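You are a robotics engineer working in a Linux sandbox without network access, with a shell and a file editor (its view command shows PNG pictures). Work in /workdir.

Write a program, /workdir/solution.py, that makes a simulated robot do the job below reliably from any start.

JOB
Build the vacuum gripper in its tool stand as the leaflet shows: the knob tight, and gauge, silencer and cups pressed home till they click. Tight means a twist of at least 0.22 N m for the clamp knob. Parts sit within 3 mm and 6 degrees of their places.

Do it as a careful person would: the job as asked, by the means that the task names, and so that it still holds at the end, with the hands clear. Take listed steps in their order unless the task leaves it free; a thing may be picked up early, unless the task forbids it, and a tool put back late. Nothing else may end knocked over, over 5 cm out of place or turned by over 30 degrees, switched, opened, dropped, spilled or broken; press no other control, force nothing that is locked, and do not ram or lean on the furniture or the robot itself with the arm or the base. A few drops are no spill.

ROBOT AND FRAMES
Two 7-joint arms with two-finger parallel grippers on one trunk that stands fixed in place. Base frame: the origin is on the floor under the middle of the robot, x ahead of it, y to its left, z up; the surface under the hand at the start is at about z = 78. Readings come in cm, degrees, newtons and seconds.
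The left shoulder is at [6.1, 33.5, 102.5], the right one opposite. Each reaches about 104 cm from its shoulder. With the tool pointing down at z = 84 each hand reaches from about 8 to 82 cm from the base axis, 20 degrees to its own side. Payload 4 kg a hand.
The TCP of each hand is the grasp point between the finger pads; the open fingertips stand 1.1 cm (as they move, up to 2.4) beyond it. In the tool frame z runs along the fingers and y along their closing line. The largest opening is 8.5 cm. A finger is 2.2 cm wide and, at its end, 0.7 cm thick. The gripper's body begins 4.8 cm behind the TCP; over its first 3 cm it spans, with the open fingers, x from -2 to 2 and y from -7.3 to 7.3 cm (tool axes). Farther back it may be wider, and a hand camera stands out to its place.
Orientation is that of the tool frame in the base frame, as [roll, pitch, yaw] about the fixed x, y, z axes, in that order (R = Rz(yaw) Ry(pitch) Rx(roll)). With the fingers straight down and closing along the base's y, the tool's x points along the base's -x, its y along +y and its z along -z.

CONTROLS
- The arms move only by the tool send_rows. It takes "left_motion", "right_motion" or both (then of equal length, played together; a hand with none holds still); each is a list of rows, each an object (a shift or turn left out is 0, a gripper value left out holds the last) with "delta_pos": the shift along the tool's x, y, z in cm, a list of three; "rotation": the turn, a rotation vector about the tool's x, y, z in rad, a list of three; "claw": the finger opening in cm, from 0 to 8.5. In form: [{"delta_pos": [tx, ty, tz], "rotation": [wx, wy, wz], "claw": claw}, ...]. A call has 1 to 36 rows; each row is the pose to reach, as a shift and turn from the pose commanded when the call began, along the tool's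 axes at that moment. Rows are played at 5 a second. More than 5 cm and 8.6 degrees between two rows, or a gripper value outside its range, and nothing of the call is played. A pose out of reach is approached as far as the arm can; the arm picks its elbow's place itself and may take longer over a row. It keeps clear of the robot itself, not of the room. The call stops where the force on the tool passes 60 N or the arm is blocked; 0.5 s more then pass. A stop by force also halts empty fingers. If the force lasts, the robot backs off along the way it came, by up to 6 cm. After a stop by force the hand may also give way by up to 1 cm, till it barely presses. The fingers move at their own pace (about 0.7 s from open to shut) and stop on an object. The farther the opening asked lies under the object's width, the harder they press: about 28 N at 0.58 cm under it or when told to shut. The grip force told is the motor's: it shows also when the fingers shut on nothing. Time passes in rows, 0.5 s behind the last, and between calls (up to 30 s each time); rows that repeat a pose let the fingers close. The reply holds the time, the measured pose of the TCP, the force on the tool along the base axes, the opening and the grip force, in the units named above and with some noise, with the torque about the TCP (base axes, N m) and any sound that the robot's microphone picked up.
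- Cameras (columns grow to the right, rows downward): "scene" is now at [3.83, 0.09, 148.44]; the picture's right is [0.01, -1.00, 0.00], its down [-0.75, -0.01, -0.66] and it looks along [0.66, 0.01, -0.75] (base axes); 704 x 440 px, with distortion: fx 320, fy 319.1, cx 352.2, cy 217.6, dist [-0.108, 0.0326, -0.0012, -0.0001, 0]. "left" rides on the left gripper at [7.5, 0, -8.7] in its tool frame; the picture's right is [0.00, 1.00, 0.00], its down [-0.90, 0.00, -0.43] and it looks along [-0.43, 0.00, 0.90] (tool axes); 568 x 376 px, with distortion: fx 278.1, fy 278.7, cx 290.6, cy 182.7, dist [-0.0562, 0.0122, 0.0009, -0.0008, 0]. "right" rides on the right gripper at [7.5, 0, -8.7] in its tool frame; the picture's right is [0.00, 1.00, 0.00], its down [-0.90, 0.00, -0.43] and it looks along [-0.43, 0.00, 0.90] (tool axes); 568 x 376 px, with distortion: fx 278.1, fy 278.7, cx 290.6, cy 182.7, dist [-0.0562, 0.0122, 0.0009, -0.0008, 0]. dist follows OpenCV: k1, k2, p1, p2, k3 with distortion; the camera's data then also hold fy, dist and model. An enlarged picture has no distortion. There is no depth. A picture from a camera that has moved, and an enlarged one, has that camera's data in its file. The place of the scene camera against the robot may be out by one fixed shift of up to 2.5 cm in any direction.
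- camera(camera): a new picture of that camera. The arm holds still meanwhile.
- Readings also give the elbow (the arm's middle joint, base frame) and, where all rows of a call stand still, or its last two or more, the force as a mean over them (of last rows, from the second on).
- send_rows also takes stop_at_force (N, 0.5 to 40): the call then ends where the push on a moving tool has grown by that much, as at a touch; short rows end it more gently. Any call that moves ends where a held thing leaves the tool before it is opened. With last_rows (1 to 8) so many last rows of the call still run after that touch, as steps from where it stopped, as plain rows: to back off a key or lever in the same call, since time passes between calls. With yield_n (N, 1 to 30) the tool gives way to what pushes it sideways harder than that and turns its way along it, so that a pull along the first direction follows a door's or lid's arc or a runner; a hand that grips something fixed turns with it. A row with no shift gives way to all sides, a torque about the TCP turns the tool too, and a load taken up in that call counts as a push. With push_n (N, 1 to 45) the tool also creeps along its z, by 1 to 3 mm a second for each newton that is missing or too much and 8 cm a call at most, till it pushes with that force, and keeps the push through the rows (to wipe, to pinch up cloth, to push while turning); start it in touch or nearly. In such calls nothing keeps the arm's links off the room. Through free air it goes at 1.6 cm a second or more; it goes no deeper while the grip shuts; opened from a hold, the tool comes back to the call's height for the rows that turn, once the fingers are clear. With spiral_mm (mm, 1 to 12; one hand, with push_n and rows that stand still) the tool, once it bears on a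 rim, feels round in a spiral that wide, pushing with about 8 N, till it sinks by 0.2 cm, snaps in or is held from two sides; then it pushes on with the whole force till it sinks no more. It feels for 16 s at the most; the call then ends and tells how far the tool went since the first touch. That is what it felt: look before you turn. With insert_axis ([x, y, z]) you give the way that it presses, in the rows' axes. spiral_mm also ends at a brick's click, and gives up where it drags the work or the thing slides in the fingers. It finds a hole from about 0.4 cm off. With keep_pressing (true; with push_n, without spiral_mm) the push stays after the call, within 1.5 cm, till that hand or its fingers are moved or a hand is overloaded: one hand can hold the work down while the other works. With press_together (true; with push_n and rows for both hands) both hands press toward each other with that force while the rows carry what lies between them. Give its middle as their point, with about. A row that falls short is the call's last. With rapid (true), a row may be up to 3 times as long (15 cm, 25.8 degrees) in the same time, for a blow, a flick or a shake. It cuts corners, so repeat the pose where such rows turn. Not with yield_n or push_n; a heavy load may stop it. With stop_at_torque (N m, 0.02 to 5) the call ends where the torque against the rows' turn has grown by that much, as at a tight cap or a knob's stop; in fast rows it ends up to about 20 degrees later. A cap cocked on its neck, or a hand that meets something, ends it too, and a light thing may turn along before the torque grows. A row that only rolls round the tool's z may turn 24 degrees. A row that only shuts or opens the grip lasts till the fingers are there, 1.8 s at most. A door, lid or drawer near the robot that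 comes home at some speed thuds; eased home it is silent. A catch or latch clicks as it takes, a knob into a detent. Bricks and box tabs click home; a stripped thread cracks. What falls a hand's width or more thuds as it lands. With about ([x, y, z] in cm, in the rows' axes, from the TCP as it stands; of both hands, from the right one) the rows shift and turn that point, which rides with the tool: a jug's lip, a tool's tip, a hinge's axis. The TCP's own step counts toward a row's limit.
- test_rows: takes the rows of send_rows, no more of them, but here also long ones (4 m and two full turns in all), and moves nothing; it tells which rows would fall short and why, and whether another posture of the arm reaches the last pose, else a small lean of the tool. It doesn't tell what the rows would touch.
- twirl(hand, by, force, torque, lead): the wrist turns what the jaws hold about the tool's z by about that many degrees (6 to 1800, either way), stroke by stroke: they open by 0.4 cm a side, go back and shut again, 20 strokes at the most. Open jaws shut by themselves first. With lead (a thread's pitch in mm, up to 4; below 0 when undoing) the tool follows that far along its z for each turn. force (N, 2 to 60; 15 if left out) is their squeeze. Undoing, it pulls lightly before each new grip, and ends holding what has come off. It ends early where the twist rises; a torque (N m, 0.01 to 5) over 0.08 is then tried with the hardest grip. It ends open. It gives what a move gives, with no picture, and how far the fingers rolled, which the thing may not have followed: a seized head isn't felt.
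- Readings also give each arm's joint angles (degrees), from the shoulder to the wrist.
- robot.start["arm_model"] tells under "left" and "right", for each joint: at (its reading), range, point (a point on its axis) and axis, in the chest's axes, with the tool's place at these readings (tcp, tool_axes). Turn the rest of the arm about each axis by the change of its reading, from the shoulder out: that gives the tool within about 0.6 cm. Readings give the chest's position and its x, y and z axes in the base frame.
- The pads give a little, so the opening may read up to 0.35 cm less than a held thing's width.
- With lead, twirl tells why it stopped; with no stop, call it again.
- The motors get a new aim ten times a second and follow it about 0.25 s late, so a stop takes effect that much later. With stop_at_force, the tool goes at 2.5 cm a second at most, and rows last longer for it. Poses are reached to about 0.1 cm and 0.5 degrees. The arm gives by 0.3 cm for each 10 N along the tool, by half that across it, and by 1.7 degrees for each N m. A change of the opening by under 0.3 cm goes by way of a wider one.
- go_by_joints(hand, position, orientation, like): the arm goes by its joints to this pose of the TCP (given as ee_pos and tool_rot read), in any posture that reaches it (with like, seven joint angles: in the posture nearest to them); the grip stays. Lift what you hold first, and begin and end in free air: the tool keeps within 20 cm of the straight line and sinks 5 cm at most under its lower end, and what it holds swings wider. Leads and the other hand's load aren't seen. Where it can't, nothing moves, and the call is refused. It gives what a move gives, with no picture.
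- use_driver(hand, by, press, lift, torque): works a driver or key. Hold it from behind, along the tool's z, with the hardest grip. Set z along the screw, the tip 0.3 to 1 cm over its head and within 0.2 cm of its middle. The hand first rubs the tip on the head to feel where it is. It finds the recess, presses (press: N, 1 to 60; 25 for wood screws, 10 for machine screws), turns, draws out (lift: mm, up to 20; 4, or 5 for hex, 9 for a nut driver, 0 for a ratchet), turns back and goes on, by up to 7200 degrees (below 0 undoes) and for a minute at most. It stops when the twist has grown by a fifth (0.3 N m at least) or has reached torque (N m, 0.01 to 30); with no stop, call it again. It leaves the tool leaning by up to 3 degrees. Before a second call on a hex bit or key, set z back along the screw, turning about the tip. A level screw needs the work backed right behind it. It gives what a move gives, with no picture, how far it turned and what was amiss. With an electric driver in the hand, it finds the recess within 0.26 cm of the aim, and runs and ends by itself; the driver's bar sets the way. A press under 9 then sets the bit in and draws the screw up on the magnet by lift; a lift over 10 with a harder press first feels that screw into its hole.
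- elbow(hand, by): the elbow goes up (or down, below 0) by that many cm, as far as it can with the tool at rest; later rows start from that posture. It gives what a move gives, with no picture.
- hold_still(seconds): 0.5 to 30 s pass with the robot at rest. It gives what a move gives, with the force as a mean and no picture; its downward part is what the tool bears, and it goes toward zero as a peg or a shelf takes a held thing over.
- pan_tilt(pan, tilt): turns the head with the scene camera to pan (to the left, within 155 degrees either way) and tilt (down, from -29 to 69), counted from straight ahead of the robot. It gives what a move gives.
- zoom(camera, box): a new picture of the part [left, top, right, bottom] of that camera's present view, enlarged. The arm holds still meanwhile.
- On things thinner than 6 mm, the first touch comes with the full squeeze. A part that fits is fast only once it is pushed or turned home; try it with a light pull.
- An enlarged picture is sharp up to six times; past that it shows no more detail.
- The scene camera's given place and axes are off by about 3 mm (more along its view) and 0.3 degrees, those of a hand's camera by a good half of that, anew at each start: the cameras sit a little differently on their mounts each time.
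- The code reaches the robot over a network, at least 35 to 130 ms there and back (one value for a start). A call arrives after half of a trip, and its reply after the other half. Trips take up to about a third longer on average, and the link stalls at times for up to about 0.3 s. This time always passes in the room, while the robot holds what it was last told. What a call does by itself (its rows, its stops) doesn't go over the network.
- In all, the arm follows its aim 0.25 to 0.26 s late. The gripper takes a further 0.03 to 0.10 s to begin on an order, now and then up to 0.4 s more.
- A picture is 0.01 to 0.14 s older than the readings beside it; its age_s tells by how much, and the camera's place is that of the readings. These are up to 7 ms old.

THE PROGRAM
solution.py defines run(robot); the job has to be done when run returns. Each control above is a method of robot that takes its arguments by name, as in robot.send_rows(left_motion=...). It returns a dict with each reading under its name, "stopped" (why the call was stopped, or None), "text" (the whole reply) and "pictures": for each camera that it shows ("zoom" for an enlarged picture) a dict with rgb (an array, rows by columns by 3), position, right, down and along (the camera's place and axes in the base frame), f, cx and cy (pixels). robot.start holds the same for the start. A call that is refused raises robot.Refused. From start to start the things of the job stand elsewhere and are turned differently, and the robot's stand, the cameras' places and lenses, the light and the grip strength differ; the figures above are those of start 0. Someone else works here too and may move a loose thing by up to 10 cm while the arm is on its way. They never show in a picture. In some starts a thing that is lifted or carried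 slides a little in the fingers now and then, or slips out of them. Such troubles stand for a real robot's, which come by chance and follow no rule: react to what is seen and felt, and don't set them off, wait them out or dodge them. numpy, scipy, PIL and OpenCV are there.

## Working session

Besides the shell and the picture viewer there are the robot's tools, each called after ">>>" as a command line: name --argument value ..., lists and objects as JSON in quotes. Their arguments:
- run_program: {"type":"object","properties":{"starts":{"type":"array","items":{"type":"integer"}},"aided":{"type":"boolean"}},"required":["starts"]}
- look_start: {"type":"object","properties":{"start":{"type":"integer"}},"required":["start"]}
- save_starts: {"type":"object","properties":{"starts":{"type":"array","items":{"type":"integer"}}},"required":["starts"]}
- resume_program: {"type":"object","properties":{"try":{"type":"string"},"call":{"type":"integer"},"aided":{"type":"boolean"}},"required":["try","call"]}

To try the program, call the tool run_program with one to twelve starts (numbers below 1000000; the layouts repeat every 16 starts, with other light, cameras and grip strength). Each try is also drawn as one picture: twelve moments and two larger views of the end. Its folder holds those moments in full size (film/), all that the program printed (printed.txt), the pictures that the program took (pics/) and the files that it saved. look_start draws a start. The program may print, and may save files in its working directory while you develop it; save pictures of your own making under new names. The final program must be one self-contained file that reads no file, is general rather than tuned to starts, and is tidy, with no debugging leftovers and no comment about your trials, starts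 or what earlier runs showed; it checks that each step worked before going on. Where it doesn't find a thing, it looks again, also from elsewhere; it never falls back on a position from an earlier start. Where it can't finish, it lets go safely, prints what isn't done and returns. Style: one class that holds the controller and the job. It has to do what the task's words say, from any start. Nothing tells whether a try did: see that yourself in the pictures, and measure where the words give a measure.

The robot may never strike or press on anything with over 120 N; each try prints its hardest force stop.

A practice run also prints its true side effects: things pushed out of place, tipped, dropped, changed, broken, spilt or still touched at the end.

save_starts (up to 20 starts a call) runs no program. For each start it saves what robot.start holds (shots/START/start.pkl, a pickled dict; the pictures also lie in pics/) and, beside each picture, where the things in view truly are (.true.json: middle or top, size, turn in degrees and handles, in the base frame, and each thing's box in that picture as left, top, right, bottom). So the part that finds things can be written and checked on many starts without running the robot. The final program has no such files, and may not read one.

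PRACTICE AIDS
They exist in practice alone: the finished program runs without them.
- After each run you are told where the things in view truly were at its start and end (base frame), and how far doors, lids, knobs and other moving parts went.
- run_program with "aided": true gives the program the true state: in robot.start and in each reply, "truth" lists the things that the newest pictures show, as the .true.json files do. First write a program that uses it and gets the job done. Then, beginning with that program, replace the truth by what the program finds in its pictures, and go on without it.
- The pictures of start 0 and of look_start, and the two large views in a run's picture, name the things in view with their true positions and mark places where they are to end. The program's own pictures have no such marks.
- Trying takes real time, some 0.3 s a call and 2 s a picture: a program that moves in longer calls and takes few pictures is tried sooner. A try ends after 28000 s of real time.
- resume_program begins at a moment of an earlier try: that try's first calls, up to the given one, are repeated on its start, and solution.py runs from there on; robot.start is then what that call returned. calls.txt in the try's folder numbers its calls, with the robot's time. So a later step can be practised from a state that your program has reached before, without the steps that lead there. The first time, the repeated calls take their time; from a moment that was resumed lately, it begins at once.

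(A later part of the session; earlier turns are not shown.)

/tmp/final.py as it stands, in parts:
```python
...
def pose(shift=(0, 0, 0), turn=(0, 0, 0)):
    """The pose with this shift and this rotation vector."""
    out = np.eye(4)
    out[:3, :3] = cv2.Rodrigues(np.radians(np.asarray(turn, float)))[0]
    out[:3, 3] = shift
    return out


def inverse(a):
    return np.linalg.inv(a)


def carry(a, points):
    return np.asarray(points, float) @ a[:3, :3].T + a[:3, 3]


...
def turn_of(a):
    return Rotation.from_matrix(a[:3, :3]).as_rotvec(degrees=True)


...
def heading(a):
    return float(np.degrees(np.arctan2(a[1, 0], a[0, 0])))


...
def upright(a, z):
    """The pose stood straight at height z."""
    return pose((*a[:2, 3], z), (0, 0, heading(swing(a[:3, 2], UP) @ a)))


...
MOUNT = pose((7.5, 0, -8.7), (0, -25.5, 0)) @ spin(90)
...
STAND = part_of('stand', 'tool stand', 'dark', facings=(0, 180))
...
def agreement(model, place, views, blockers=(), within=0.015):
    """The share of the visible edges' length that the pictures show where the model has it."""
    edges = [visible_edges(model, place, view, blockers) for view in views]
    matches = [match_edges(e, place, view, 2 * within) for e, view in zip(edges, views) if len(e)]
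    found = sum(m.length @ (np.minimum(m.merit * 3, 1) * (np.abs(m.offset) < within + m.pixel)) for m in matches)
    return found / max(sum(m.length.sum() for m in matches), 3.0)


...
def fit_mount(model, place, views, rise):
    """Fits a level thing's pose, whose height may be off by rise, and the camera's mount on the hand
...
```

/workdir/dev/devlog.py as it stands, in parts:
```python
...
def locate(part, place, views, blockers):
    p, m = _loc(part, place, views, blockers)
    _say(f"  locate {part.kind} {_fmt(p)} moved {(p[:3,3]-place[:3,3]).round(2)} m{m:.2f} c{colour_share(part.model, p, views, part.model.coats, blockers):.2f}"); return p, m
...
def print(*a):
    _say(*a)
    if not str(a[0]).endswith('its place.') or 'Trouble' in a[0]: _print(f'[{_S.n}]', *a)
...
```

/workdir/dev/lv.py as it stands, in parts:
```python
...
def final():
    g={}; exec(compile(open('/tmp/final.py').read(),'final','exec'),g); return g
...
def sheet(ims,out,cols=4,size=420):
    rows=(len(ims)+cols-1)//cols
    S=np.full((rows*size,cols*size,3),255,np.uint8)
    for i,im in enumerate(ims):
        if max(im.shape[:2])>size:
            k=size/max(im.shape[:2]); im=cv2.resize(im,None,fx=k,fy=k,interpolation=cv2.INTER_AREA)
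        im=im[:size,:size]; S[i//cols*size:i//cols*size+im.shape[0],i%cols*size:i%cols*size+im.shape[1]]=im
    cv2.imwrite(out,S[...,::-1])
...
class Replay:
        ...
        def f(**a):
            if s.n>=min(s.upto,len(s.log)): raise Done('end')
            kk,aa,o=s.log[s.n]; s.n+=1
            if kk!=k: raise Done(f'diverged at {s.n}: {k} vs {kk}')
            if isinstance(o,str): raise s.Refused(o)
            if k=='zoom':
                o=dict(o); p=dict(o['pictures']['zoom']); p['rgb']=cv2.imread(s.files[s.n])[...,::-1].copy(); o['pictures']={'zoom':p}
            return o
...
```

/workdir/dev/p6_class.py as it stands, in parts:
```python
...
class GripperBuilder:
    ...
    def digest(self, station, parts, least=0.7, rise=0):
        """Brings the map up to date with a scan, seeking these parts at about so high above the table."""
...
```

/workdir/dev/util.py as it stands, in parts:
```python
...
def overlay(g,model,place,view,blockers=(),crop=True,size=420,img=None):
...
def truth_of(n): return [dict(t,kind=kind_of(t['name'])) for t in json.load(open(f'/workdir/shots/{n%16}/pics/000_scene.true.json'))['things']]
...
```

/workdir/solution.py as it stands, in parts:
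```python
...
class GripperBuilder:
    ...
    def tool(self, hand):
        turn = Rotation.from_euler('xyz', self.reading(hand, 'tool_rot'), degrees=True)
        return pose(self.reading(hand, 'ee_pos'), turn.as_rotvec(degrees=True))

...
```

```bash
cd /workdir/dev; cat p0_head.py p1_shapes.py p2_parts.py p2b_table.py p5_arm.py
```

```text
"""Builds the vacuum gripper in its tool stand, step by step as the leaflet shows.

Lengths are in cm, angles in degrees, and poses are 4 x 4 matrices. Every part has a small solid
model. The models serve to find the parts in the hand cameras' pictures, to measure them to a
fraction of a millimetre, and to keep the hands clear of them.
"""
from functools import lru_cache
from types import SimpleNamespace as Bag

import cv2
import numpy as np
from scipy.spatial import ConvexHull, cKDTree
from scipy.spatial.transform import Rotation

# --------------------------------------------------------------------------------------- poses

UP = np.array([0.0, 0.0, 1.0])


def pose(shift=(0, 0, 0), turn=(0, 0, 0)):
    """The pose with this shift and this rotation vector."""
    out = np.eye(4)
    out[:3, :3] = cv2.Rodrigues(np.radians(np.asarray(turn, float)))[0]
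    out[:3, 3] = shift
    return out


def inverse(a):
    return np.linalg.inv(a)


def carry(a, points):
    return np.asarray(points, float) @ a[:3, :3].T + a[:3, 3]


def shifted(a, shift):
    out = a.copy()
    out[..., :3, 3] += shift
    return out


def turn_of(a):
    return Rotation.from_matrix(a[:3, :3]).as_rotvec(degrees=True)


def unit(v):
    return v / np.maximum(np.linalg.norm(v, axis=-1, keepdims=True), 1e-9)


def angle(u, v):
    return float(np.degrees(np.arccos(np.clip(unit(u) @ unit(v), -1, 1))))


def wrap(degrees):
    return (degrees + 180) % 360 - 180


def swing(u, v):
    """The shortest turn that brings direction u to direction v."""
    axis = np.cross(u, v)
    return pose(turn=unit(axis if np.linalg.norm(axis) > 1e-9 else np.array([1.0, 0, 0])) * angle(u, v))


def heading(a):
    return float(np.degrees(np.arctan2(a[1, 0], a[0, 0])))


def spin(degrees):
    return pose(turn=(0, 0, degrees))


def tilt_of(a):
    return angle(a[:3, 2], UP)


def upright(a, z):
    """The pose stood straight at height z."""
    return pose((*a[:2, 3], z), (0, 0, heading(swing(a[:3, 2], UP) @ a)))


def ramp(x):
    return np.maximum(x, 0)


# -------------------------------------------------------------------------------------- shapes


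def circle(radius, z, at=(0, 0), count=24):
    a = (np.arange(count) + 0.5) * 2 * np.pi / count
    return np.c_[at[0] + radius * np.cos(a), at[1] + radius * np.sin(a), np.full(count, z)]


def ring(radius, z, at=(0, 0), faces=((0, 0), (0, 0))):
    """A round edge. Each row holds a point, its tangent, the length that it stands for and, for an edge
    that shows only as an outline, the normals of its two faces (given here as outward and upward part)."""
    count = int(np.clip(radius * 40, 16, 72))
    points = circle(radius, z, at, count)
    outward = unit(points - [at[0], at[1], z])
    normals = [out * outward + up * UP for out, up in faces]
    return Bag(edges=np.c_[points, np.cross(UP, outward), np.full(count, 2 * np.pi * radius / count), *normals])


def line(a, b):
    a, b = np.array(a, float), np.array(b, float)
    length = np.linalg.norm(b - a)
    count = int(np.clip(length * 5, 3, 36))
    points = a + np.outer((np.arange(count) + 0.5) / count, b - a)
    return np.c_[points, np.tile((b - a) / length, (count, 1)), np.full(count, length / count), np.zeros((count, 6))]


def frame(xs, ys, z):
    """The four edges of a level rectangle."""
    c = [(xs[0], ys[0], z), (xs[1], ys[0], z), (xs[1], ys[1], z), (xs[0], ys[1], z)]
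    return Bag(edges=np.vstack([line(c[i - 1], c[i]) for i in range(4)]))


def corners(xs, ys, zs):
    return np.array([(x, y, z) for x in xs for y in ys for z in zs], float)


def brick(colour, xs, ys, zs):
    uprights = [line((x, y, zs[0]), (x, y, zs[1])) for x in xs for y in ys]
    edges = np.vstack([frame(xs, ys, z).edges for z in zs] + uprights)
    return Bag(colour=colour, corners=corners(xs, ys, zs), edges=edges)


def turned(colour, profile, at=(0, 0), rims=()):
    """A convex body of revolution from (radius, z) pairs; rims lists the pairs that are sharp edges."""
    flanks = [(*at, *a, *b) for a, b in zip(profile, profile[1:])]
    faces = [(0, -1)] + [(z1 - z0, r0 - r1) for _, _, r0, z0, r1, z1 in flanks] + [(0, 1)]
    rings = [ring(r, z, at) if i in rims else ring(r, z, at, faces[i:i + 2]) for i, (r, z) in enumerate(profile)]
    return Bag(colour=colour, corners=np.vstack([circle(r, z, at) for r, z in profile]), flanks=flanks,
               edges=np.vstack([r.edges for r in rings]))


def nut(colour, radius, zs):
    """A six-sided body. Its edges are faint, so they count for less than their length."""
    rims = [circle(radius, z, count=6) for z in zs]
    edges = [line(rim[i - 1], rim[i]) for rim in rims for i in range(6)] + [line(a, b) for a, b in zip(*rims)]
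    return Bag(colour=colour, corners=np.vstack(rims), edges=np.vstack(edges) * np.r_[np.ones(6), 0.35, np.ones(6)])


def plain(colour, points):
    """A convex body that hides and blocks, but whose edges are not looked for."""
    return Bag(colour=colour, corners=np.asarray(points, float))


def mark(colour, points):
    """Paint that tells which way round a part is."""
    return Bag(colour=colour, spots=points)


def planes_of(points):
    equations = ConvexHull(points).equations
    return equations[np.unique(equations.round(4), axis=0, return_index=True)[1]]


def skin_of(points, spacing):
    """Evenly strewn points on the hull of a convex body."""
    triangles = points[ConvexHull(points).simplices]
    sides = triangles[:, 1:] - triangles[:, :1]
    areas = np.cumsum(np.linalg.norm(np.cross(sides[:, 0], sides[:, 1]), axis=1) / 2)
    count = max(int(areas[-1] / spacing ** 2), 8)
    which = np.searchsorted(areas, (np.arange(count) + 0.5) * areas[-1] / count)
    uv = np.outer(np.arange(1, count + 1), [0.7548777, 0.5698403]) % 1
    uv = np.where(uv.sum(1, keepdims=True) > 1, 1 - uv, uv)
    return triangles[which, 0] + np.einsum('nk,nkd->nd', uv, sides[which])


def shape(*pieces):
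    """Joins bodies, edges and marks into one model."""
    bodies = [p for p in pieces if hasattr(p, 'corners')]
    hulls = [planes_of(b.corners) for b in bodies]
    coats = [(b.colour, skin_of(b.corners, 0.4)) for b in bodies]
    every = np.vstack([b.corners for b in bodies])
    middle = (every.min(0) + every.max(0)) / 2
    return Bag(planes=np.vstack(hulls), first=np.cumsum([0] + [len(h) for h in hulls[:-1]]),
               edges=np.vstack([getattr(p, 'edges', np.zeros((0, 13))) for p in pieces]),
               flanks=np.array([f for p in pieces for f in getattr(p, 'flanks', [])]).reshape(-1, 6),
               coats=[(colour, points) for colour, points in coats if colour],
               marks=[(p.colour, p.spots) for p in pieces if hasattr(p, 'spots')],
               skin=np.vstack([points for _, points in coats] + [every[ConvexHull(every).vertices]]),
               corners=every, middle=middle, radius=np.linalg.norm(every - middle, axis=1).max())


def distance(model, points):
    """About how far the points (in the model's frame) are from it; below 0 inside."""
    heights = points @ model.planes[:, :3].T + model.planes[:, 3]
    return np.maximum.reduceat(heights, model.first, axis=1).min(1)


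def hidden(model, eye, points, margin=-0.015):
    """Which points the model, grown by the margin, hides from the eye (all in the model's frame)."""
    normals = model.planes[:, :3].astype(np.float32)
    room = (margin - model.planes[:, 3] - normals @ eye).astype(np.float32)
    rate = (points - eye).astype(np.float32) @ normals.T
    share = room / np.where(np.abs(rate) < 1e-7, 1e-7, rate)
    enter = np.maximum.reduceat(np.where(rate < 0, share, 0), model.first, axis=1)
    leave = np.minimum.reduceat(np.where(rate >= 0, share, 1), model.first, axis=1)
    return (np.maximum(enter, 0) < np.minimum(leave, 1)).any(1)


def edges_from(model, eye):
    """The model's edges and outlines that can be seen from the eye."""
    rays = model.edges[:, :3] - eye
    found = [model.edges[(rays * model.edges[:, 7:10]).sum(1) * (rays * model.edges[:, 10:]).sum(1) <= 0]]
    for x, y, r0, z0, r1, z1 in model.flanks:
        out, up = z1 - z0, r0 - r1
        cosine = (out * r0 - up * (eye[2] - z0)) / (out * np.hypot(eye[0] - x, eye[1] - y) + 1e-9)
        if abs(cosine) < 1:
            for a in np.arctan2(eye[1] - y, eye[0] - x) + np.arccos(cosine) * np.array([-1, 1]):
                found.append(line(*[(x + r * np.cos(a), y + r * np.sin(a), z) for r, z in ((r0, z0), (r1, z1))]))
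    edges = np.vstack(found)
    return edges[~hidden(model, eye, edges[:, :3])]


# --------------------------------------------------------------------------------------- parts

MOUNT = pose((7.5, 0, -8.7), (0, -25.5, 0)) @ spin(90)


def pin(at, radius, tip, foot, neck, top):
    return turned('steel', [(radius, foot), (radius, neck), (tip, top)], at, rims=[0, 2])


def stem():
    return turned('steel', [(0.3, 0), (0.475, 0.24), (0.475, 1.0)])


def nipples():
    return [pin((x, 0), 0.42, 0.22, 1.4, 3.8, 4.2) for x in (-7.2, 7.2)]


MODELS = {
    'stand': shape(
        brick('dark', (-8.5, 8.5), (-5.5, 5.5), (0, 1.6)),
        frame((-7.5, 7.5), (-5.0, -4.2), 1.6), frame((-2.43, 2.43), (-1.82, 1.82), 1.6),
        mark('white', line((-7, -4.6, 1.6), (7, -4.6, 1.6))[:, :3])),
    'flange': shape(
        plain('', corners((-2.0, 2.0), (-1.4, 1.4), (0, 0.8))),
        turned('steel', [(2.8, 0.8), (2.8, 1.4)], rims=[0, 1]), pin((0, 0), 0.4, 0.3, 1.4, 6.6, 6.8),
        *[pin((x, 0), 0.25, 0.12, 1.4, 2.0, 2.3) for x in (-1.9, 1.9)]),
    'block': shape(
        brick('blue', (-7.2, 7.2), (-1.7, 1.7), (0, 2.4)), ring(0.455, 2.4),
        *[ring(0.3, 2.4, (x, 0)) for x in (-1.9, 1.9)],
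        *[ring(r, 2.4, (x, 0)) for x in (-5.6, 5.6) for r in (0.58, 1.36)],
        *[pin((x, x), 0.22, 0.09, 2.4, 2.82, 3.08) for x in (-1.28, 1.28)],
        mark('white', circle(0.97, 2.4, (-5.6, 0))), mark('brass', circle(0.97, 2.4, (5.6, 0)))),
    'black': shape(
        brick('dark', (-8.5, -1.15), (-1.1, 1.1), (0, 1.4)), brick('dark', (1.15, 8.5), (-1.1, 1.1), (0, 1.4)),
        brick('dark', (-1.15, 1.15), (-1.1, 1.1), (0, 0.7)), ring(0.46, 0.7),
        *[ring(0.28, 1.4, (x, 0)) for x in (-1.81, 1.81)], *nipples()),
    'orange': shape(
        brick('orange', (-8.5, -1.15), (-1.1, 1.1), (0, 1.4)), brick('orange', (1.15, 8.5), (-1.1, 1.1), (0, 1.4)),
        brick('orange', (-1.15, 1.15), (-1.1, 1.1), (0.7, 1.4)), ring(0.46, 1.4), *nipples()),
    'knob': shape(
        turned('red', [(0.9, 0), (0.9, 0.5)]),
        turned('red', [(1.69, 0.5), (1.69, 1.84), (1.64, 1.9)], rims=[2]), ring(0.435, 1.9)),
    'gauge': shape(
        stem(), plain('brass', np.vstack([circle(0.72, 1.0), circle(0.72, 2.6)])),
        turned('white', [(1.595, 2.6), (1.595, 3.95)], rims=[1]), ring(0.17, 3.99),
        mark('red', line((0.2, -0.2, 3.97), (0.7, -0.7, 3.97))[:, :3])),
    'silencer': shape(
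        stem(), nut('brass', 0.87, (1.0, 1.55)),
        turned('brass', [(0.86, 1.55), (0.86, 3.86), (0.76, 4.1), (0.52, 4.2)])),
    'sleeve': shape(
        turned('brass', [(0.84, 0), (0.895, 0.06), (0.895, 1.74), (0.84, 1.8)], rims=[0, 3]),
        ring(0.475, 1.8), ring(0.475, 0)),
    'cup': shape(
        turned('green', [(0.88, 0), (0.88, 0.8)]),
        turned('green', [(0.88, 0.8), (1.35, 1.1), (1.35, 1.26), (1.0, 1.5)], rims=[1]),
        turned('green', [(1.0, 1.5), (1.45, 1.8), (1.45, 1.95), (1.1, 2.2)], rims=[1]),
        turned('green', [(1.1, 2.2), (1.647, 2.7)], rims=[1])),
}


def fingertip(width):
    """How far the fingertips stand beyond the TCP at this opening."""
    return np.sqrt(5.715 ** 2 - (width / 2 - 0.55) ** 2) - 3.28


@lru_cache(maxsize=None)
def hand_model(width, with_camera=True):
    """The fingers, gripper body, wrist and camera in the tool frame."""
    inner, tip = width / 2, fingertip(width)
    pad = corners((-1.12, 1.12), (inner, inner + 0.75), (tip - 3.8, tip))
    back = np.vstack([corners((-0.75, 0.75), (inner + 0.7, inner + 1.3), (tip - 0.55,)),
                      corners((-0.75, 0.75), (inner + 0.7, inner + 1.6), (tip - 3.8,))])
    links = np.vstack([corners((-1.4, 1.4), (inner + 0.1, inner + 1.6), (tip - 3.9,)),
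                       corners((-1.4, 1.4), (inner + 3.2,), (tip - 4.6,)),
                       corners((-1.95, 1.95), (0.5, 5.8 + 0.18 * width), (-6.5, -10.0))])
    bodies = [p * [1, side, 1] for p in (pad, back, links) for side in (-1, 1)]
    bodies.append(corners((-2.0, 2.0), (-3.0, 3.0), (-10.0, -4.8)))
    if with_camera:
        bodies += [np.vstack([circle(3.9, -10.5, count=12), circle(4.8, -14, count=12), circle(4.8, -33, count=12)]),
                   carry(MOUNT, corners((-2.2, 2.2), (-2.2, 2.2), (-3.2, 0.2))),
                   corners((2.0, 7.4), (-4.8, 4.8), (-17.5, -12.0))]
    return shape(*[plain('', b) for b in bodies])


ANY_TURN = tuple(range(0, 360, 15))


def hold(at, width, depth, spins=ANY_TURN, cost=0, final=True):
    """A way to grip a part: the point between the pads, the width there, how far the fingertips go past
    the point, and the directions of the closing line. With a hold that is not final it is only moved."""
    return Bag(at=at, width=width, depth=depth, spins=spins, cost=cost, final=final)


def bar_holds(places):
    flat = [hold((x, 0, 0.9), 2.2, 0.7, (0, 180), 0.8 * abs(x)) for x in places]
    return flat + [hold((x, 0, 3.0), 0.84, 1.0, (90, 270), 8, final=False) for x in (-7.2, 7.2)]


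def part_of(kind, name, colour, holds=(), seats=(), entry=0.0, turns=ANY_TURN, facings=(), tips=(), clicks=False):
    """seats: host and pose on it; entry: how far above its seat the part first meets the host; turns: the
    turns at which it fits; facings: the turns to tell apart; tips: how it can lie other than upright."""
    return Bag(kind=kind, name=name, colour=colour, model=MODELS[kind], holds=holds, seats=seats, entry=entry,
               turns=turns, facings=facings, rests=((0, 0, 0), *tips), clicks=clicks)


def on_nipples(z):
    return [(arm, pose((x, 0, z))) for arm in ('black', 'orange') for x in (-7.2, 7.2)]


STAND = part_of('stand', 'tool stand', 'dark', facings=(0, 180))
LEAFLET = (
    part_of('flange', 'tool flange', 'steel', [hold((0, 0, 3.8), 0.8, 1.0)], [('stand', pose((0, 0, 0.8)))],
            0.8, (0, 180), range(0, 180, 4), [(0, 115, 0)]),
    part_of('block', 'ejector block', 'blue', [hold((x, 0, 1.5), 3.4, 1.0, (0, 180), 1.5 * abs(x)) for x in (0, -3, 3)],
            [('flange', pose((0, 0, 1.4)))], 5.4, (0,), (0, 180)),
    part_of('black', 'black cross arm', 'dark', bar_holds((-1.3, 1.3, -2.8, 2.8, -4.3, 4.3)),
            [('block', pose((0, 0, 2.4), (0, 0, 45)))], 3.0, (0, 180)),
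    part_of('orange', 'orange cross arm', 'orange', bar_holds((-2.8, 2.8, -4.3, 4.3)),
            [('black', spin(90))], 3.0, (0, 180)),
    part_of('knob', 'clamp knob', 'red', [hold((0, 0, 1.2), 3.4, 0.6), hold((0, 0, 1.5), 3.4, 0.3, cost=6)],
            [('flange', pose((0, 0, 5.2)))], 1.6, tips=[(0, 90, 0), (0, 180, 0)]),
    part_of('gauge', 'vacuum gauge', 'white', [hold((0, 0, 3.3), 3.2, 0.7)], [('block', pose((-5.6, 0, 1.4)))],
            1.0, facings=range(0, 360, 5), tips=[(0, 65, 0), (0, 180, 0)], clicks=True),
    part_of('silencer', 'silencer', 'brass', [hold((0, 0, 2.9), 1.72, 1.0)], [('block', pose((5.6, 0, 1.4)))],
            1.0, facings=range(0, 60, 5), tips=[(0, 90, 0)], clicks=True),
    part_of('sleeve', 'spacer sleeve', 'brass', [hold((0, 0, 1.0), 1.8, 0.6), hold((0, 0, 1.4), 1.8, 0.2, cost=6)],
            on_nipples(1.4), 2.8, tips=[(0, 90, 0)]),
    part_of('cup', 'suction cup', 'green', [hold((0, 0, 2.4), 3.3, 1.3)], on_nipples(3.2),
            1.0, tips=[(0, 76, 0), (0, 180, 0)], clicks=True),
)
THREAD_PITCH, THREAD_TRAVEL, TIGHT = 0.125, 0.8, 0.34


# ----------------------------------------------------------------------------------------- arms

DOWN = np.diag([-1.0, 1.0, -1.0, 1.0])
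SIDE = {'left': 1, 'right': -1}
UPPER_ARM, FOREARM, WRIST = 42.1, 31.5, 31.0
LONGEST_SPAN = 72.7
PLAY = 0.9


def hand_pose(at, yaw, lean=(0, 0, 0)):
    """A tool pose from its place, its yaw when pointing down (0: camera toward the robot) and its lean."""
    return pose(at, lean) @ spin(yaw) @ DOWN


def hand_terms(tool):
    """The reverse of hand_pose, as one vector: place, yaw, lean."""
    lean = swing(-UP, tool[:3, 2])
    return np.r_[tool[:3, 3], heading(inverse(lean) @ tool @ DOWN), turn_of(lean)]


def between(a, b, step=4.5, laps=0):
    """Poses from a (left out) to b; laps adds so many whole turns of the wrist."""
    start, change = hand_terms(a), hand_terms(b) - hand_terms(a)
    change[3] = wrap(change[3]) + 360 * laps
    count = int(max(np.linalg.norm(change[:3]) / step, np.hypot(change[3], np.linalg.norm(change[4:])) / 7.8)) + 1
    return [hand_pose(t[:3], t[3], t[4:]) for t in start + np.outer(np.arange(1, count + 1) / count, change)]


def rows_of(origin, poses):
    """The poses as rows for the robot, with turns that go on past half a circle."""
    rows, last = [], np.zeros(3)
    for step in inverse(origin) @ np.array(poses):
        turn = turn_of(step)
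        last = min((turn, turn - 360 * unit(turn)), key=lambda t: np.linalg.norm(t - last))
        rows.append({'delta_pos': step[:3, 3].tolist(), 'rotation': np.radians(last).tolist()})
    return rows


def posture(hand, tools):
    """The arm for these tool poses with its elbow at the highest: the span from shoulder to wrist, the
    normal of the arm's plane, the wrist's bend and the last joint's angle."""
    tools = np.asarray(tools)
    axis, across = tools[..., :3, 2], tools[..., :3, 1]
    wrist = tools[..., :3, 3] - WRIST * axis - hand.shoulder
    span, normal = np.linalg.norm(wrist, axis=-1), unit(np.cross(UP, wrist))
    cosine = np.clip((span ** 2 + FOREARM ** 2 - UPPER_ARM ** 2) / (2 * span * FOREARM), -1, 1)[..., None]
    forearm = unit(wrist) * cosine + np.cross(normal, unit(wrist)) * np.sqrt(1 - cosine ** 2)
    hinge = np.cross(forearm, axis)
    roll = np.arctan2(SIDE[hand.name] * (np.cross(hinge, across) * axis).sum(-1), (hinge * across).sum(-1))
    return Bag(span=span, normal=normal, bend=np.degrees(np.arccos((forearm * axis).sum(-1).clip(-1, 1))),
               roll=wrap(np.degrees(roll) + 180))


def within_reach(hand, tool, pivot=None):
    """The tool pose, leaned about the pivot toward the shoulder as far as the arm's length asks."""
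    pivot = pose(tool[:3, 3] if pivot is None else pivot)
    lean = pivot @ pose(turn=-0.5 * unit(np.cross(UP, pivot[:3, 3] - hand.shoulder))) @ inverse(pivot)
    for _ in range(100):
        if posture(hand, tool).span > LONGEST_SPAN:
            tool = lean @ tool
    return tool


def gap(model, place, points, limit):
    """How far the nearest of the points is from the model, up to the limit."""
    box = carry(place, model.corners)
    near = points[((points > box.min(0) - limit) & (points < box.max(0) + limit)).all(1)]
    return distance(model, carry(inverse(place), near)).min(initial=limit)


def strain(hand, tools, rise):
    """How awkward these tool poses are for the arm; infinite unless it can also lift the tool by rise."""
    arm = posture(hand, tools)
    lean = np.degrees(np.arccos(np.clip(-tools[..., 2, 2], -1, 1)))
    cost = (0.1 * lean + 0.004 * lean ** 2 + 0.7 * ramp(arm.span - 69) + 0.08 * ramp(np.abs(arm.roll) - 120)
            + 0.2 * ramp(np.abs(arm.bend - 62) - 32) + 0.5 * ramp(-SIDE[hand.name] * tools[..., 1, 3] - 14))
    span = np.linalg.norm(tools[..., :3, 3] + rise * UP - WRIST * tools[..., :3, 2] - hand.shoulder, axis=-1)
    possible = (span < LONGEST_SPAN) & (np.abs(arm.roll) < 158) & (np.abs(arm.bend - 64) < 48) & (lean < 56)
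    return np.where(possible, cost, np.inf)


def lowest(tools, width):
    """The height of the lowest fingertip corner at these tool poses."""
    tips = corners((-1.12, 1.12), (-width / 2 - 1.2, width / 2 + 1.2), (fingertip(width),))
    return (tools[..., 2, :3] @ tips.T).min(-1) + tools[..., 2, 3]


def grasps(thing):
    """All the ways to take the thing where it lies: the tool's pose, the thing's pose in the tool once the
    fingers are shut, the hold and a cost. On flat faces the fingers may come down a little askew."""
    found, support = [], carry(thing.pose, thing.model.corners)[:, 2].min()
    tilt = tilt_of(thing.pose)
    downhill = np.degrees(np.arctan2(thing.pose[2, 1], thing.pose[2, 0])) if tilt > 20 else 0
    for way in thing.part.holds:
        is_round = way.spins is ANY_TURN
        for pitch in range(-175, 180, 5):
            if abs(abs(pitch) - tilt) > 56:
                continue
            own = pose(way.at, (0, pitch, 0)) @ DOWN @ pose((0, 0, way.depth - fingertip(way.width)))
            own = shifted(own, ramp(0.2 - lowest(own, way.width)) * (abs(pitch) < 60) * UP)
            for turn in way.spins:
                about = pose(way.at) @ spin(turn + downhill * is_round) @ inverse(pose(way.at))
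                for roll in (0, -5, 5, -10, 10) if way.final and not is_round else (0,):
                    askew = pose(way.at) @ pose(turn=(roll, 0, 0)) @ inverse(pose(way.at))
                    tool = thing.pose @ askew @ about @ own
                    tool = shifted(tool, ramp(support + 0.2 - lowest(tool, way.width)) * UP)
                    grip = inverse(tool) @ thing.pose @ askew
                    found.append(Bag(thing=thing, hold=way, tool=tool, grip=grip, cost=way.cost + 0.7 * abs(roll)))
    return found
```

```bash
cd /workdir/dev; cat devlog.py lv.py mk.sh ed.py util.py
```

```text
# ================= DEV ONLY =================
import pickle, time
np.set_printoptions(suppress=True, precision=2, linewidth=200)
_LOG = []; _S = Bag(n=0, b=None, lines=[], t0=time.time())
def _say(*a):
    _S.lines.append(f"[{_S.n} {_S.b.state['clock']:.0f}s] " + ' '.join(str(x) for x in a))
def _fmt(p): return f"{p[:3,3].round(2)} y{heading(p):.1f} t{tilt_of(p):.1f}"
def _tf(p): t = hand_terms(p); return f"{t[:3].round(1)} y{t[3]:.0f} lean{t[4:6].round(0)}"
class _Spy:
    def __init__(s, r): s.r = r; s.start = r.start; s.Refused = r.Refused
    def __getattr__(s, k):
        def f(**a):
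            _S.n += 1
            try: out = getattr(s.r, k)(**a)
            except s.r.Refused as e:
                _LOG.append((k, a, str(e))); raise
            o = dict(out); o['pictures'] = {c: {q: v for q, v in p.items() if q != 'rgb'} for c, p in out.get('pictures', {}).items()}
            _LOG.append((k, a, o))
            if k == 'test_rows' and 'fall short' in out['text']: _say('SHORT', out['text'][:300])
            if out.get('heard'): _say('heard', out['heard'])
            if k in ('twirl', 'elbow') or 'push_n' in a or (out.get('stopped') and 'as much as was asked' not in out['stopped']):
                _say(k, {q: v for q, v in a.items() if 'motion' not in q and q != 'insert_axis'}, '->', (out.get('stopped') or '')[:90], {q: v for q, v in out.items() if q in ('fingers rolled', 'strokes') or 'since' in q})
            return out
        return f
def _wrap(name, after=None, before=None):
    old = getattr(GripperBuilder, name)
    def new(self, *a, **k):
        pre = before(self, *a, **k) if before else None
        t = time.process_time(); out = old(self, *a, **k); _S.dt = time.process_time() - t
        if after: after(self, out, pre, *a, **k)
        return out
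    setattr(GripperBuilder, name, new)
_wrap('calibrate', lambda s, o, p, st: _say('calib', o, _fmt(st.pose), [(h.mount[:3, 3].round(2), turn_of(inverse(MOUNT) @ h.mount).round(2)) for h in s.hands], 'floor', round(s.floor, 3)))
def _things(s): return '; '.join(f"{t.part.kind} {carry(t.pose, t.model.middle)[:2].round(0)} t{tilt_of(t.pose):.0f} {t.score:.2f}" for t in s.things if not t.seat and (t.score > 1 or any(t is u for u in [u for u in s.things if u.part is t.part and not u.seat][:len(t.part.seats)])))
_wrap('survey', lambda s, o, p: _say('survey', len(s.clutter), _things(s)))
_wrap('recover', lambda s, o, p, part: _say('recovered', _things(s)))
_wrap('plan', lambda s, o, p, *a: _say(f"plan {o.take.thing.part.kind} {o.hand.name} c{o.cost:.1f} hold{o.take.hold.at} take {_tf(o.take.tool)} -> {'seat' if o.goal.seat else 'TABLE'} {_tf(o.goal.pose @ inverse(o.take.grip))} ({_S.dt:.1f}s)"))
_loc = locate
def locate(part, place, views, blockers):
    p, m = _loc(part, place, views, blockers)
    _say(f"  locate {part.kind} {_fmt(p)} moved {(p[:3,3]-place[:3,3]).round(2)} m{m:.2f} c{colour_share(part.model, p, views, part.model.coats, blockers):.2f}"); return p, m
_fit = fit
def fit(*a, **k):
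    o = _fit(*a, **k); _S.fits = getattr(_S, 'fits', [])[-8:] + [o[1]]; return o
def _d(a, b): d = inverse(a) @ b; return f"{d[:3,3].round(2)} {turn_of(d).round(1)}"
_wrap('measure_grip', lambda s, o, p, h, v: _say('  grip', (carry(h.load.grip, h.load.hold.at) - carry(p, h.load.hold.at)).round(2), turn_of(h.load.grip @ inverse(p)).round(1), np.round(_S.fits, 2), 'w', s.reading(h, 'width'), s.reading(h, 'gripper_force')), lambda s, h, v: (setattr(_S, 'fits', []), h.load.grip)[1])
_wrap('measure_host', lambda s, o, p, seat, v: _say('  host', seat.host, _d(p, s.built[seat.host].pose), round(_S.fits[-1], 2)), lambda s, seat, v: s.built[seat.host].pose)
_wrap('insert', lambda s, o, p, h, g: _say('  insert', o, 'err', ((s.tool(h) @ h.load.grip)[:3, 3] - g.pose[:3, 3]).round(2), 'F', s.reading(h, 'contact_force'), 'calls', _S.n - p), lambda s, h, g: _S.n)
def _claim(s, t):
    for seat in s.open_seats(t.part):
        if np.linalg.norm(s.seat_pose(seat)[:2, 3] - t.pose[:2, 3]) < 1: _say('  seat error', _fmt(inverse(s.seat_pose(seat)) @ t.pose))
_wrap('claim', None, _claim)
_print = print
def print(*a):
    _say(*a)
    if not str(a[0]).endswith('its place.') or 'Trouble' in a[0]: _print(f'[{_S.n}]', *a)
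def run(robot):
    _S.b = GripperBuilder(_Spy(robot))
    try: _S.b.run()
    finally:
        if type(robot).__name__ != 'Replay':
            pickle.dump((robot.start, _LOG), open('log.pkl', 'wb')); open('dev.txt', 'w').write('\n'.join(_S.lines) + '\n')
            _print('real', round(time.time() - _S.t0), 'cpu', round(time.process_time()))
"""load views of a run: V = run_views(g, run)"""
import pickle, re, sys, numpy as np, cv2
sys.path.insert(0,'/workdir/dev')
from util import *
from scipy.spatial.transform import Rotation
def final():
    g={}; exec(compile(open('/tmp/final.py').read(),'final','exec'),g); return g
class RV:
    def __init__(s,g,run):
        s.g=g; s.run='/workdir/runs/'+run
        s.start,s.log=pickle.load(open(s.run+'/log.pkl','rb'))
        s.txt=open(s.run+'/dev.txt').read().splitlines()
        line=[l for l in s.txt if ' calib True' in l][0]
        arr=[np.array([float(x) for x in a.split(',')]) for a in re.findall(r'array\(\[([^\]]*)\]\)',line)]
        s.mount={}
        for i,h in enumerate(('left','right')):
            m=g['MOUNT']@g['pose'](turn=arr[2*i+1]); m[:3,3]=arr[2*i]; s.mount[h]=m
        s.floor=float(line.split('floor')[1]); s.bal={}
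        s.files=dict(zip(s.zooms(),sorted(glob.glob(s.run+'/pics/*_zoom.png'),key=lambda f:int(os.path.basename(f).split('_')[0]))))
        for h in ('left','right'):
            n=next(i+1 for i,(k,a,o) in enumerate(s.log) if k=='zoom' and a['camera']==h); s.view(n)
    def state(s,n):
        for k,a,o in s.log[:n][::-1]:
            if isinstance(o,dict) and 'left_ee_pos' in o: return o
        return s.start
    def zooms(s,lo=0,hi=10**6): return [i+1 for i,(k,a,o) in enumerate(s.log) if k=='zoom' and lo<=i+1<=hi]
    def view(s,n):
        g=s.g; k,a,o=s.log[n-1]; h=a['camera']; st=s.state(n)
        pic=dict(o['pictures']['zoom']); pic['rgb']=cv2.imread(s.files[n])[...,::-1].copy()
        v=g['view_of'](pic); v.rgb=pic['rgb']; v.hand=h
        if h not in s.bal:
            t=np.median(v.image[:v.size[1]//2].reshape(-1,3),0); s.bal[h]=np.float32(g['TABLE_COLOUR']*t[1]/t)
        tool=np.eye(4); tool[:3,3]=st[h+'_ee_pos']; tool[:3,:3]=v.pose[:3,:3]@g['MOUNT'][:3,:3].T
        v.tool,v.pose,v.balance=tool,tool@s.mount[h],s.bal[h]
        v.width=st[h+'_width']; v.blockers=[(g['hand_model'](round(float(v.width),1),False),tool)]
        return v
def sheet(ims,out,cols=4,size=420):
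    rows=(len(ims)+cols-1)//cols
    S=np.full((rows*size,cols*size,3),255,np.uint8)
    for i,im in enumerate(ims):
        if max(im.shape[:2])>size:
            k=size/max(im.shape[:2]); im=cv2.resize(im,None,fx=k,fy=k,interpolation=cv2.INTER_AREA)
        im=im[:size,:size]; S[i//cols*size:i//cols*size+im.shape[0],i%cols*size:i%cols*size+im.shape[1]]=im
    cv2.imwrite(out,S[...,::-1])
class Done(Exception): pass
class Replay:
    class Refused(Exception): pass
    def __init__(s,run,upto=10**9):
        s.run='/workdir/runs/'+run; s.start,s.log=pickle.load(open(s.run+'/log.pkl','rb')); s.n=0; s.upto=upto
        zs=[i+1 for i,(k,a,o) in enumerate(s.log) if k=='zoom']
        s.files=dict(zip(zs,sorted(glob.glob(s.run+'/pics/*_zoom.png'),key=lambda f:int(os.path.basename(f).split('_')[0]))))
    def __getattr__(s,k):
        def f(**a):
            if s.n>=min(s.upto,len(s.log)): raise Done('end')
            kk,aa,o=s.log[s.n]; s.n+=1
            if kk!=k: raise Done(f'diverged at {s.n}: {k} vs {kk}')
            if isinstance(o,str): raise s.Refused(o)
            if k=='zoom':
                o=dict(o); p=dict(o['pictures']['zoom']); p['rgb']=cv2.imread(s.files[s.n])[...,::-1].copy(); o['pictures']={'zoom':p}
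            return o
        return f
def surveyed(g,run):
    """builder with stations (from the log), calibrated mounts and floor, nothing digested"""
    r=RV(g,run); b=g['GripperBuilder'](Replay(run)); b.floor=r.floor
    for h in b.hands: h.mount=r.mount[h.name]; h.balance=r.bal[h.name]
    zs=r.zooms()[:18]
    for i,(x,y) in enumerate(g['STATIONS']):
        vs=[r.view(n) for n in zs[3*i:3*i+3]][::-1]
        for v in vs: v.free=g['free_pixels'](v)
        pts=g['carry'](g['inverse'](vs[0].pose),g['relief'](vs[0],vs[1:],b.floor))
        b.stations.append(Bag(hand=b.hands[vs[0].hand=='right'],at=np.array([x,y]),views=vs,points=pts))
    return b
#!/bin/bash
# mk.sh [final] : build solution.py
cd /workdir/dev
cat p0_head.py p1_shapes.py p2_parts.py p2b_table.py p3_fit.py p4_stereo.py p4b_find.py p5_arm.py p6_class.py > /tmp/final.py
if [ "$1" = final ]; then cp /tmp/final.py ../solution.py; else cat /tmp/final.py devlog.py $1 > ../solution.py; fi
python3 -c "exec(open('/workdir/solution.py').read())" && wc -l ../solution.py
def sub(f,a,b):
    s=open(f).read(); assert s.count(a)==1,(f,a[:80],s.count(a)); open(f,'w').write(s.replace(a,b))
def cut(f,a,b,new):
    """replace from marker a up to (not including) marker b"""
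    s=open(f).read(); assert s.count(a)==1,(f,a,s.count(a)); i=s.index(a); j=s.index(b,i+1) if b else len(s); open(f,'w').write(s[:i]+new+s[j:])
import pickle, glob, sys, os
sys.path.insert(0,'/workdir')
from mont import montage
def load_src(*names):
    g={}
    exec(compile(''.join(open(f'/workdir/dev/{n}.py').read() for n in names),'src','exec'),g)
    return g
import numpy as np, cv2
from types import SimpleNamespace as Bag
def mkview(pic, corr=np.eye(4)):
    T=np.eye(4); R=np.c_[pic['right'],pic['down'],pic['along']]; u,_,v=np.linalg.svd(R); T[:3,:3]=u@v; T[:3,3]=pic['position']
    img=cv2.GaussianBlur(pic['rgb'].astype(np.float32),(0,0),0.8)
    sl=[cv2.Scharr(img,-1,1,0)/32,cv2.Scharr(img,-1,0,1)/32]
    return Bag(raw=T,pose=T@corr,f=pic['f'],centre=np.array([pic['cx'],pic['cy']]),size=np.array(img.shape[1::-1]),rgb=pic['rgb'],slopes=sl,grain=1.0,blockers=[])
def overlay(g,model,place,view,blockers=(),crop=True,size=420,img=None):
    e=g['visible_edges'](model,place,view,list(blockers))
    px=g['project'](view,g['carry'](place,e[:,:3])) if len(e) else np.zeros((0,2))
    im=view.rgb if img is None else img
    allp=g['project'](view,g['carry'](place,model.corners))
    lo=np.clip(allp.min(0)-15,0,view.size-20).astype(int); hi=np.clip(allp.max(0)+15,lo+20,view.size).astype(int)
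    if not crop: lo=np.array([0,0]); hi=view.size
    k=size/max(hi-lo)
    im=cv2.resize(np.ascontiguousarray(im[lo[1]:hi[1],lo[0]:hi[0]]),None,fx=k,fy=k,interpolation=cv2.INTER_CUBIC)
    for p in (px-lo+0.5)*k-0.5: cv2.circle(im,(int(p[0]*16),int(p[1]*16)),14,(255,0,255),-1,cv2.LINE_AA,4)
    return im
import json
def kind_of(name): return name.split()[-1] if 'arm' not in name else name.split()[0]
def truth_of(n): return [dict(t,kind=kind_of(t['name'])) for t in json.load(open(f'/workdir/shots/{n%16}/pics/000_scene.true.json'))['things']]
def survey_views(g,run,tag='zoom'):
    out={'left':[],'right':[]}
    for s in pickle.load(open(run+'/survey.pkl','rb')):
        if s['tag']==tag:
            v=g['view_of'](s['pic']); v.tool=s['tool']; v.pose=v.tool@g['MOUNT']; v.blockers=[(g['hand_model'](8.5,False),v.tool)]; v.rgb=s['pic']['rgb']
            out[s['hand']].append(v)
    return out
RUNS=sorted(glob.glob('/workdir/runs/01[12]_start*'))
```

```bash
cd /workdir/dev; ./mk.sh; ls ../runs/019_start127 ../runs/019_start127/pics | head -80; cat ../runs/019_start127/calls.txt | cut -c1-120 | tail -50; cat ../runs/019_start127/printed.txt
```

```text
1596 ../solution.py
../runs/019_start127:
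calls.txt
film
film.png
pics
printed.txt
solution.py

../runs/019_start127/pics:
000_left.json
000_left.png
000_right.json
000_right.png
000_scene.json
000_scene.png
006_zoom.json
006_zoom.png
009_zoom.json
009_zoom.png
011_zoom.json
011_zoom.png
015_zoom.json
015_zoom.png
017_zoom.json
017_zoom.png
019_zoom.json
019_zoom.png
023_zoom.json
023_zoom.png
025_zoom.json
025_zoom.png
028_zoom.json
028_zoom.png
032_zoom.json
032_zoom.png
034_zoom.json
034_zoom.png
036_zoom.json
036_zoom.png
043_zoom.json
043_zoom.png
046_zoom.json
046_zoom.png
048_zoom.json
048_zoom.png
052_zoom.json
052_zoom.png
054_zoom.json
054_zoom.png
056_zoom.json
056_zoom.png
060_zoom.json
060_zoom.png
065_zoom.json
065_zoom.png
069_zoom.json
069_zoom.png
072_zoom.json
072_zoom.png
076_zoom.json
076_zoom.png
083_zoom.json
083_zoom.png
085_zoom.json
085_zoom.png
087_zoom.json
087_zoom.png
091_zoom.json
091_zoom.png
093_zoom.json
093_zoom.png
095_zoom.json
095_zoom.png
099_zoom.json
099_zoom.png
101_zoom.json
101_zoom.png
103_zoom.json
103_zoom.png
107_zoom.json
60 89.0 s test_rows
61 91.6 s send_rows
62 91.7 s zoom
63 104.0 s test_rows
64 108.2 s send_rows
65 108.7 s test_rows
66 112.5 s send_rows
67 112.6 s zoom
68 114.1 s send_rows
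69 114.2 s zoom
70 115.4 s send_rows
71 115.5 s zoom
72 118.3 s test_rows
73 120.9 s send_rows
74 121.0 s zoom
75 122.5 s send_rows
76 122.6 s zoom
77 124.0 s send_rows
78 124.0 s zoom
79 126.6 s test_rows
80 129.8 s send_rows
81 129.8 s zoom
82 131.3 s send_rows
83 131.4 s zoom
84 132.8 s send_rows
85 132.8 s zoom
86 137.5 s test_rows
87 140.7 s send_rows
88 140.8 s zoom
89 142.4 s send_rows
90 142.5 s zoom
91 144.0 s send_rows
92 144.1 s zoom
93 148.1 s test_rows
94 153.1 s send_rows
95 154.8 s test_rows
96 160.6 s send_rows
97 163.0 s send_rows
98 163.1 s zoom
99 164.6 s send_rows
100 164.6 s zoom
101 165.9 s send_rows
102 166.0 s zoom
103 169.7 s test_rows
104 172.3 s send_rows
105 172.4 s zoom
106 173.9 s send_rows
107 174.0 s zoom
108 175.3 s send_rows
109 175.4 s zoom
```

```bash
cd /workdir/dev; cat > t18.py <<'E'
from lv import *
import json
g=final(); globals().update({k:g[k] for k in ('MOUNT','inverse','carry','STAND','fit_mount','upright','locate','heading','pose','agreement','turn_of','Bag')})
np.set_printoptions(suppress=True,precision=2,linewidth=200)
run='/workdir/runs/019_start127'
fs=sorted(glob.glob(run+'/pics/*_zoom.png'))
bal={}
def load(f,h):
    pic=json.load(open(f[:-3]+'json')); pic['rgb']=cv2.imread(f)[...,::-1].copy()
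    v=g['view_of'](pic); v.rgb=pic['rgb']
    if h not in bal:
        t=np.median(v.image[:v.size[1]//2].reshape(-1,3),0); bal[h]=np.float32(g['TABLE_COLOUR']*t[1]/t)
    v.tool=v.pose@inverse(MOUNT); v.balance=bal[h]; v.blockers=[(g['hand_model'](8.5,False),v.tool)]
    return v
print(json.load(open(fs[0][:-3]+'json')))
print([t for t in truth_of(127) if t['kind']=='stand'])
class R: start=pickle.load(open('/workdir/shots/15/start.pkl','rb'))
b=g['GripperBuilder'](R)
for i,(x,y) in enumerate(g['STATIONS']):
    h='right' if y<0 else 'left'
    vs=[load(f,h) for f in fs[3*i:3*i+3]][::-1]
    for v in vs: v.free=g['free_pixels'](v)
    pts=carry(inverse(vs[0].pose),g['relief'](vs[0],vs[1:],78))
    b.stations.append(Bag(hand=b.hands[y<0],at=np.array([x,y]),views=vs,points=pts))
    b.digest(b.stations[-1],[STAND],0.8)
    print(i,[(t.pose[:3,3],round(heading(t.pose),1),round(t.score,2)) for t in b.things])
st=b.things[0]
for h in ('left','right'):
    vs=[load(f,h) for f in fs[18:23]]
    p,m=fit_mount(st.model,upright(st.pose,78),vs,1.0)
    print(p[:3,3],heading(p),m[:3,3],turn_of(inverse(MOUNT)@m),agreement(st.model,p,vs))
    p2,ma=locate(STAND,p,vs,[]); print(p2[:3,3],heading(p2),ma,[agreement(st.model,p2,[v]) for v in vs])
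sheet([overlay(g,st.model,p2,v,size=560) for v in vs],'/tmp/a.png',3,560)
E
python3 t18.py
```

```text
{'position': [20.13, 28.48, 117.96], 'right': [-0.2558, 0.9667, 0.0023], 'down': [0.7687, 0.202, 0.607], 'along': [0.5863, 0.1571, -0.7947], 'f': 329.7, 'cx': 291.7, 'cy': 229.7, 'age_s': 0.037}
[{'name': 'tool stand', 'centre': [62.1, -0.4, 78.8], 'size': [17.0, 11.0, 1.6], 'yaw': -92.0, 'tilt': 0, 'foot_top_z': [78.0, 79.6], 'box': [310, 189, 372, 223], 'kind': 'stand'}]
0 []
1 []
2 [(array([62.3 , -0.51, 77.9 ]), -91.4, np.float64(1.57))]
3 [(array([62.3 , -0.51, 77.9 ]), -91.4, np.float64(1.57))]
4 [(array([62.3 , -0.51, 77.9 ]), -91.4, np.float64(1.57))]
5 [(array([62.3 , -0.51, 77.9 ]), -91.4, np.float64(1.57))]
[62.16 -0.44 78.08] -91.32334003597073 [ 7.43  0.14 -8.59] [ 0.22  0.09 -0.01] 0.9280469718640189
[62.16 -0.44 78.07] -91.3261899992394 0.9320754275556098 [np.float64(0.9146941222123045), np.float64(0.9431022680755623), np.float64(0.953617716761509), np.float64(0.9453387324527411), np.float64(0.9028089207211933)]
[62.16 -0.44 78.08] -91.32334003597073 [ 7.43  0.14 -8.59] [ 0.22  0.09 -0.01] 0.9280469718640189
[62.16 -0.44 78.07] -91.3261899992394 0.9320754275556098 [np.float64(0.9146941222123045), np.float64(0.9431022680755623), np.float64(0.953617716761509), np.float64(0.9453387324527411), np.float64(0.9028089207211933)]
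```

```bash
cd /workdir/dev; cat >> t18.py <<'E'
print('flip / offsets')
import time
rng=np.random.default_rng(0)
for k in range(12):
    vs=[load(f,'left') for f in fs[18:23]]
    off=rng.normal(0,0.1,3)
    for v in vs: v.tool[:3,3]+=off
    st0=st.pose@g['spin'](180*(k%2)); t=time.time()
    p,m=fit_mount(st.model,upright(st0,78),vs,1.0)
    p2,ma=locate(STAND,p,vs,[]); print(k%2,off,p2[:3,3],round(heading(p2),1),m[:3,3],round(ma,2),round(time.time()-t,1))
E
python3 t18.py | tail -13; sed -n 30,64p ../runs/019_start127/calls.txt; grep -n "def calibrate" -A18 ../runs/019_start127/solution.py
```

```text
flip / offsets
0 [ 0.01 -0.01  0.06] [62.17 -0.46 78.14] -91.3 [ 7.43  0.14 -8.59] 0.93 1.2
1 [ 0.01 -0.05  0.04] [62.18 -0.49 78.13] -91.4 [ 7.53  0.09 -8.58] 0.88 1.1
0 [ 0.13  0.09 -0.07] [62.29 -0.35 78.  ] -91.3 [ 7.43  0.14 -8.59] 0.93 1.4
1 [-0.13 -0.06  0.  ] [62.33 -0.52 77.15] -91.2 [ 7.63 -0.07 -7.8 ] 0.42 13.4
0 [-0.23 -0.02 -0.12] [62.15 -0.49 76.94] -91.2 [ 7.79 -0.14 -7.51] 0.6 14.4
1 [-0.07 -0.05 -0.03] [62.32 -0.52 77.38] -91.1 [ 7.66 -0.16 -8.21] 0.44 14.3
0 [ 0.04  0.1  -0.01] [62.2  -0.34 78.06] -91.3 [ 7.43  0.14 -8.59] 0.93 1.7
1 [ 0.14 -0.07  0.04] [62.31 -0.5  78.13] -91.4 [ 7.52  0.09 -8.58] 0.9 1.8
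0 [ 0.09  0.01 -0.07] [62.25 -0.43 78.  ] -91.3 [ 7.43  0.14 -8.59] 0.93 1.7
1 [-0.09 -0.05  0.02] [62.36 -0.5  77.17] -91.2 [ 7.63 -0.07 -7.81] 0.42 14.6
0 [-0.1  -0.02 -0.02] [62.06 -0.46 78.05] -91.3 [ 7.43  0.14 -8.59] 0.93 1.7
1 [0.05 0.02 0.04] [62.22 -0.41 78.13] -91.4 [ 7.52  0.09 -8.58] 0.89 1.6
30 41.0 s zoom
31 44.7 s test_rows
32 49.3 s send_rows
33 50.0 s test_rows
34 53.5 s send_rows
35 53.6 s zoom
36 55.2 s send_rows
37 55.3 s zoom
38 56.5 s send_rows
39 56.6 s zoom
40 59.5 s test_rows
41 62.1 s send_rows
42 62.2 s zoom
43 63.7 s send_rows
44 63.7 s zoom
45 65.0 s send_rows
46 65.1 s zoom
47 69.8 s test_rows
48 73.8 s send_rows
49 73.9 s zoom
50 75.2 s elbow
51 75.5 s test_rows
52 78.7 s send_rows
53 78.8 s zoom
54 79.5 s test_rows
55 83.5 s send_rows
56 83.6 s zoom
57 84.4 s test_rows
58 88.4 s send_rows
59 88.5 s zoom
60 89.0 s test_rows
61 91.6 s send_rows
62 91.7 s zoom
63 104.0 s test_rows
64 108.2 s send_rows
1098:    def calibrate(self, stand):
1099-        """Measures the stand and each camera's mount by views from all round, and the stand's height by touch.
1100-        Tells whether it is the stand."""
1101-        hands = sorted(self.hands, key=lambda h: np.linalg.norm(h.shoulder - stand.pose[:3, 3]))
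1102-        for hand in hands:
1103-            views = self.views_round(hand, stand)
1104-            if hand is hands[0]:
1105-                stand.pose, hand.mount = fit_mount(stand.model, upright(stand.pose, self.floor), views, 1.0)
1106-                stand.pose, match = locate(STAND, stand.pose, views, [])
1107-                if match < 0.65:
1108-                    hand.mount = MOUNT
1109-                    return False
1110-                self.feel_floor(hand, stand)
1111-            stand.pose, hand.mount = fit_mount(stand.model, upright(stand.pose, self.floor), views, 0.002)
1112-        stand.seat, stand.score, self.built['stand'] = True, np.inf, stand
1113-        return True
1114-
1115-    def views_round(self, hand, stand):
1116-        top, points, views = carry(stand.pose, (0, 0, 1.6)), self.obstacles(), []
```

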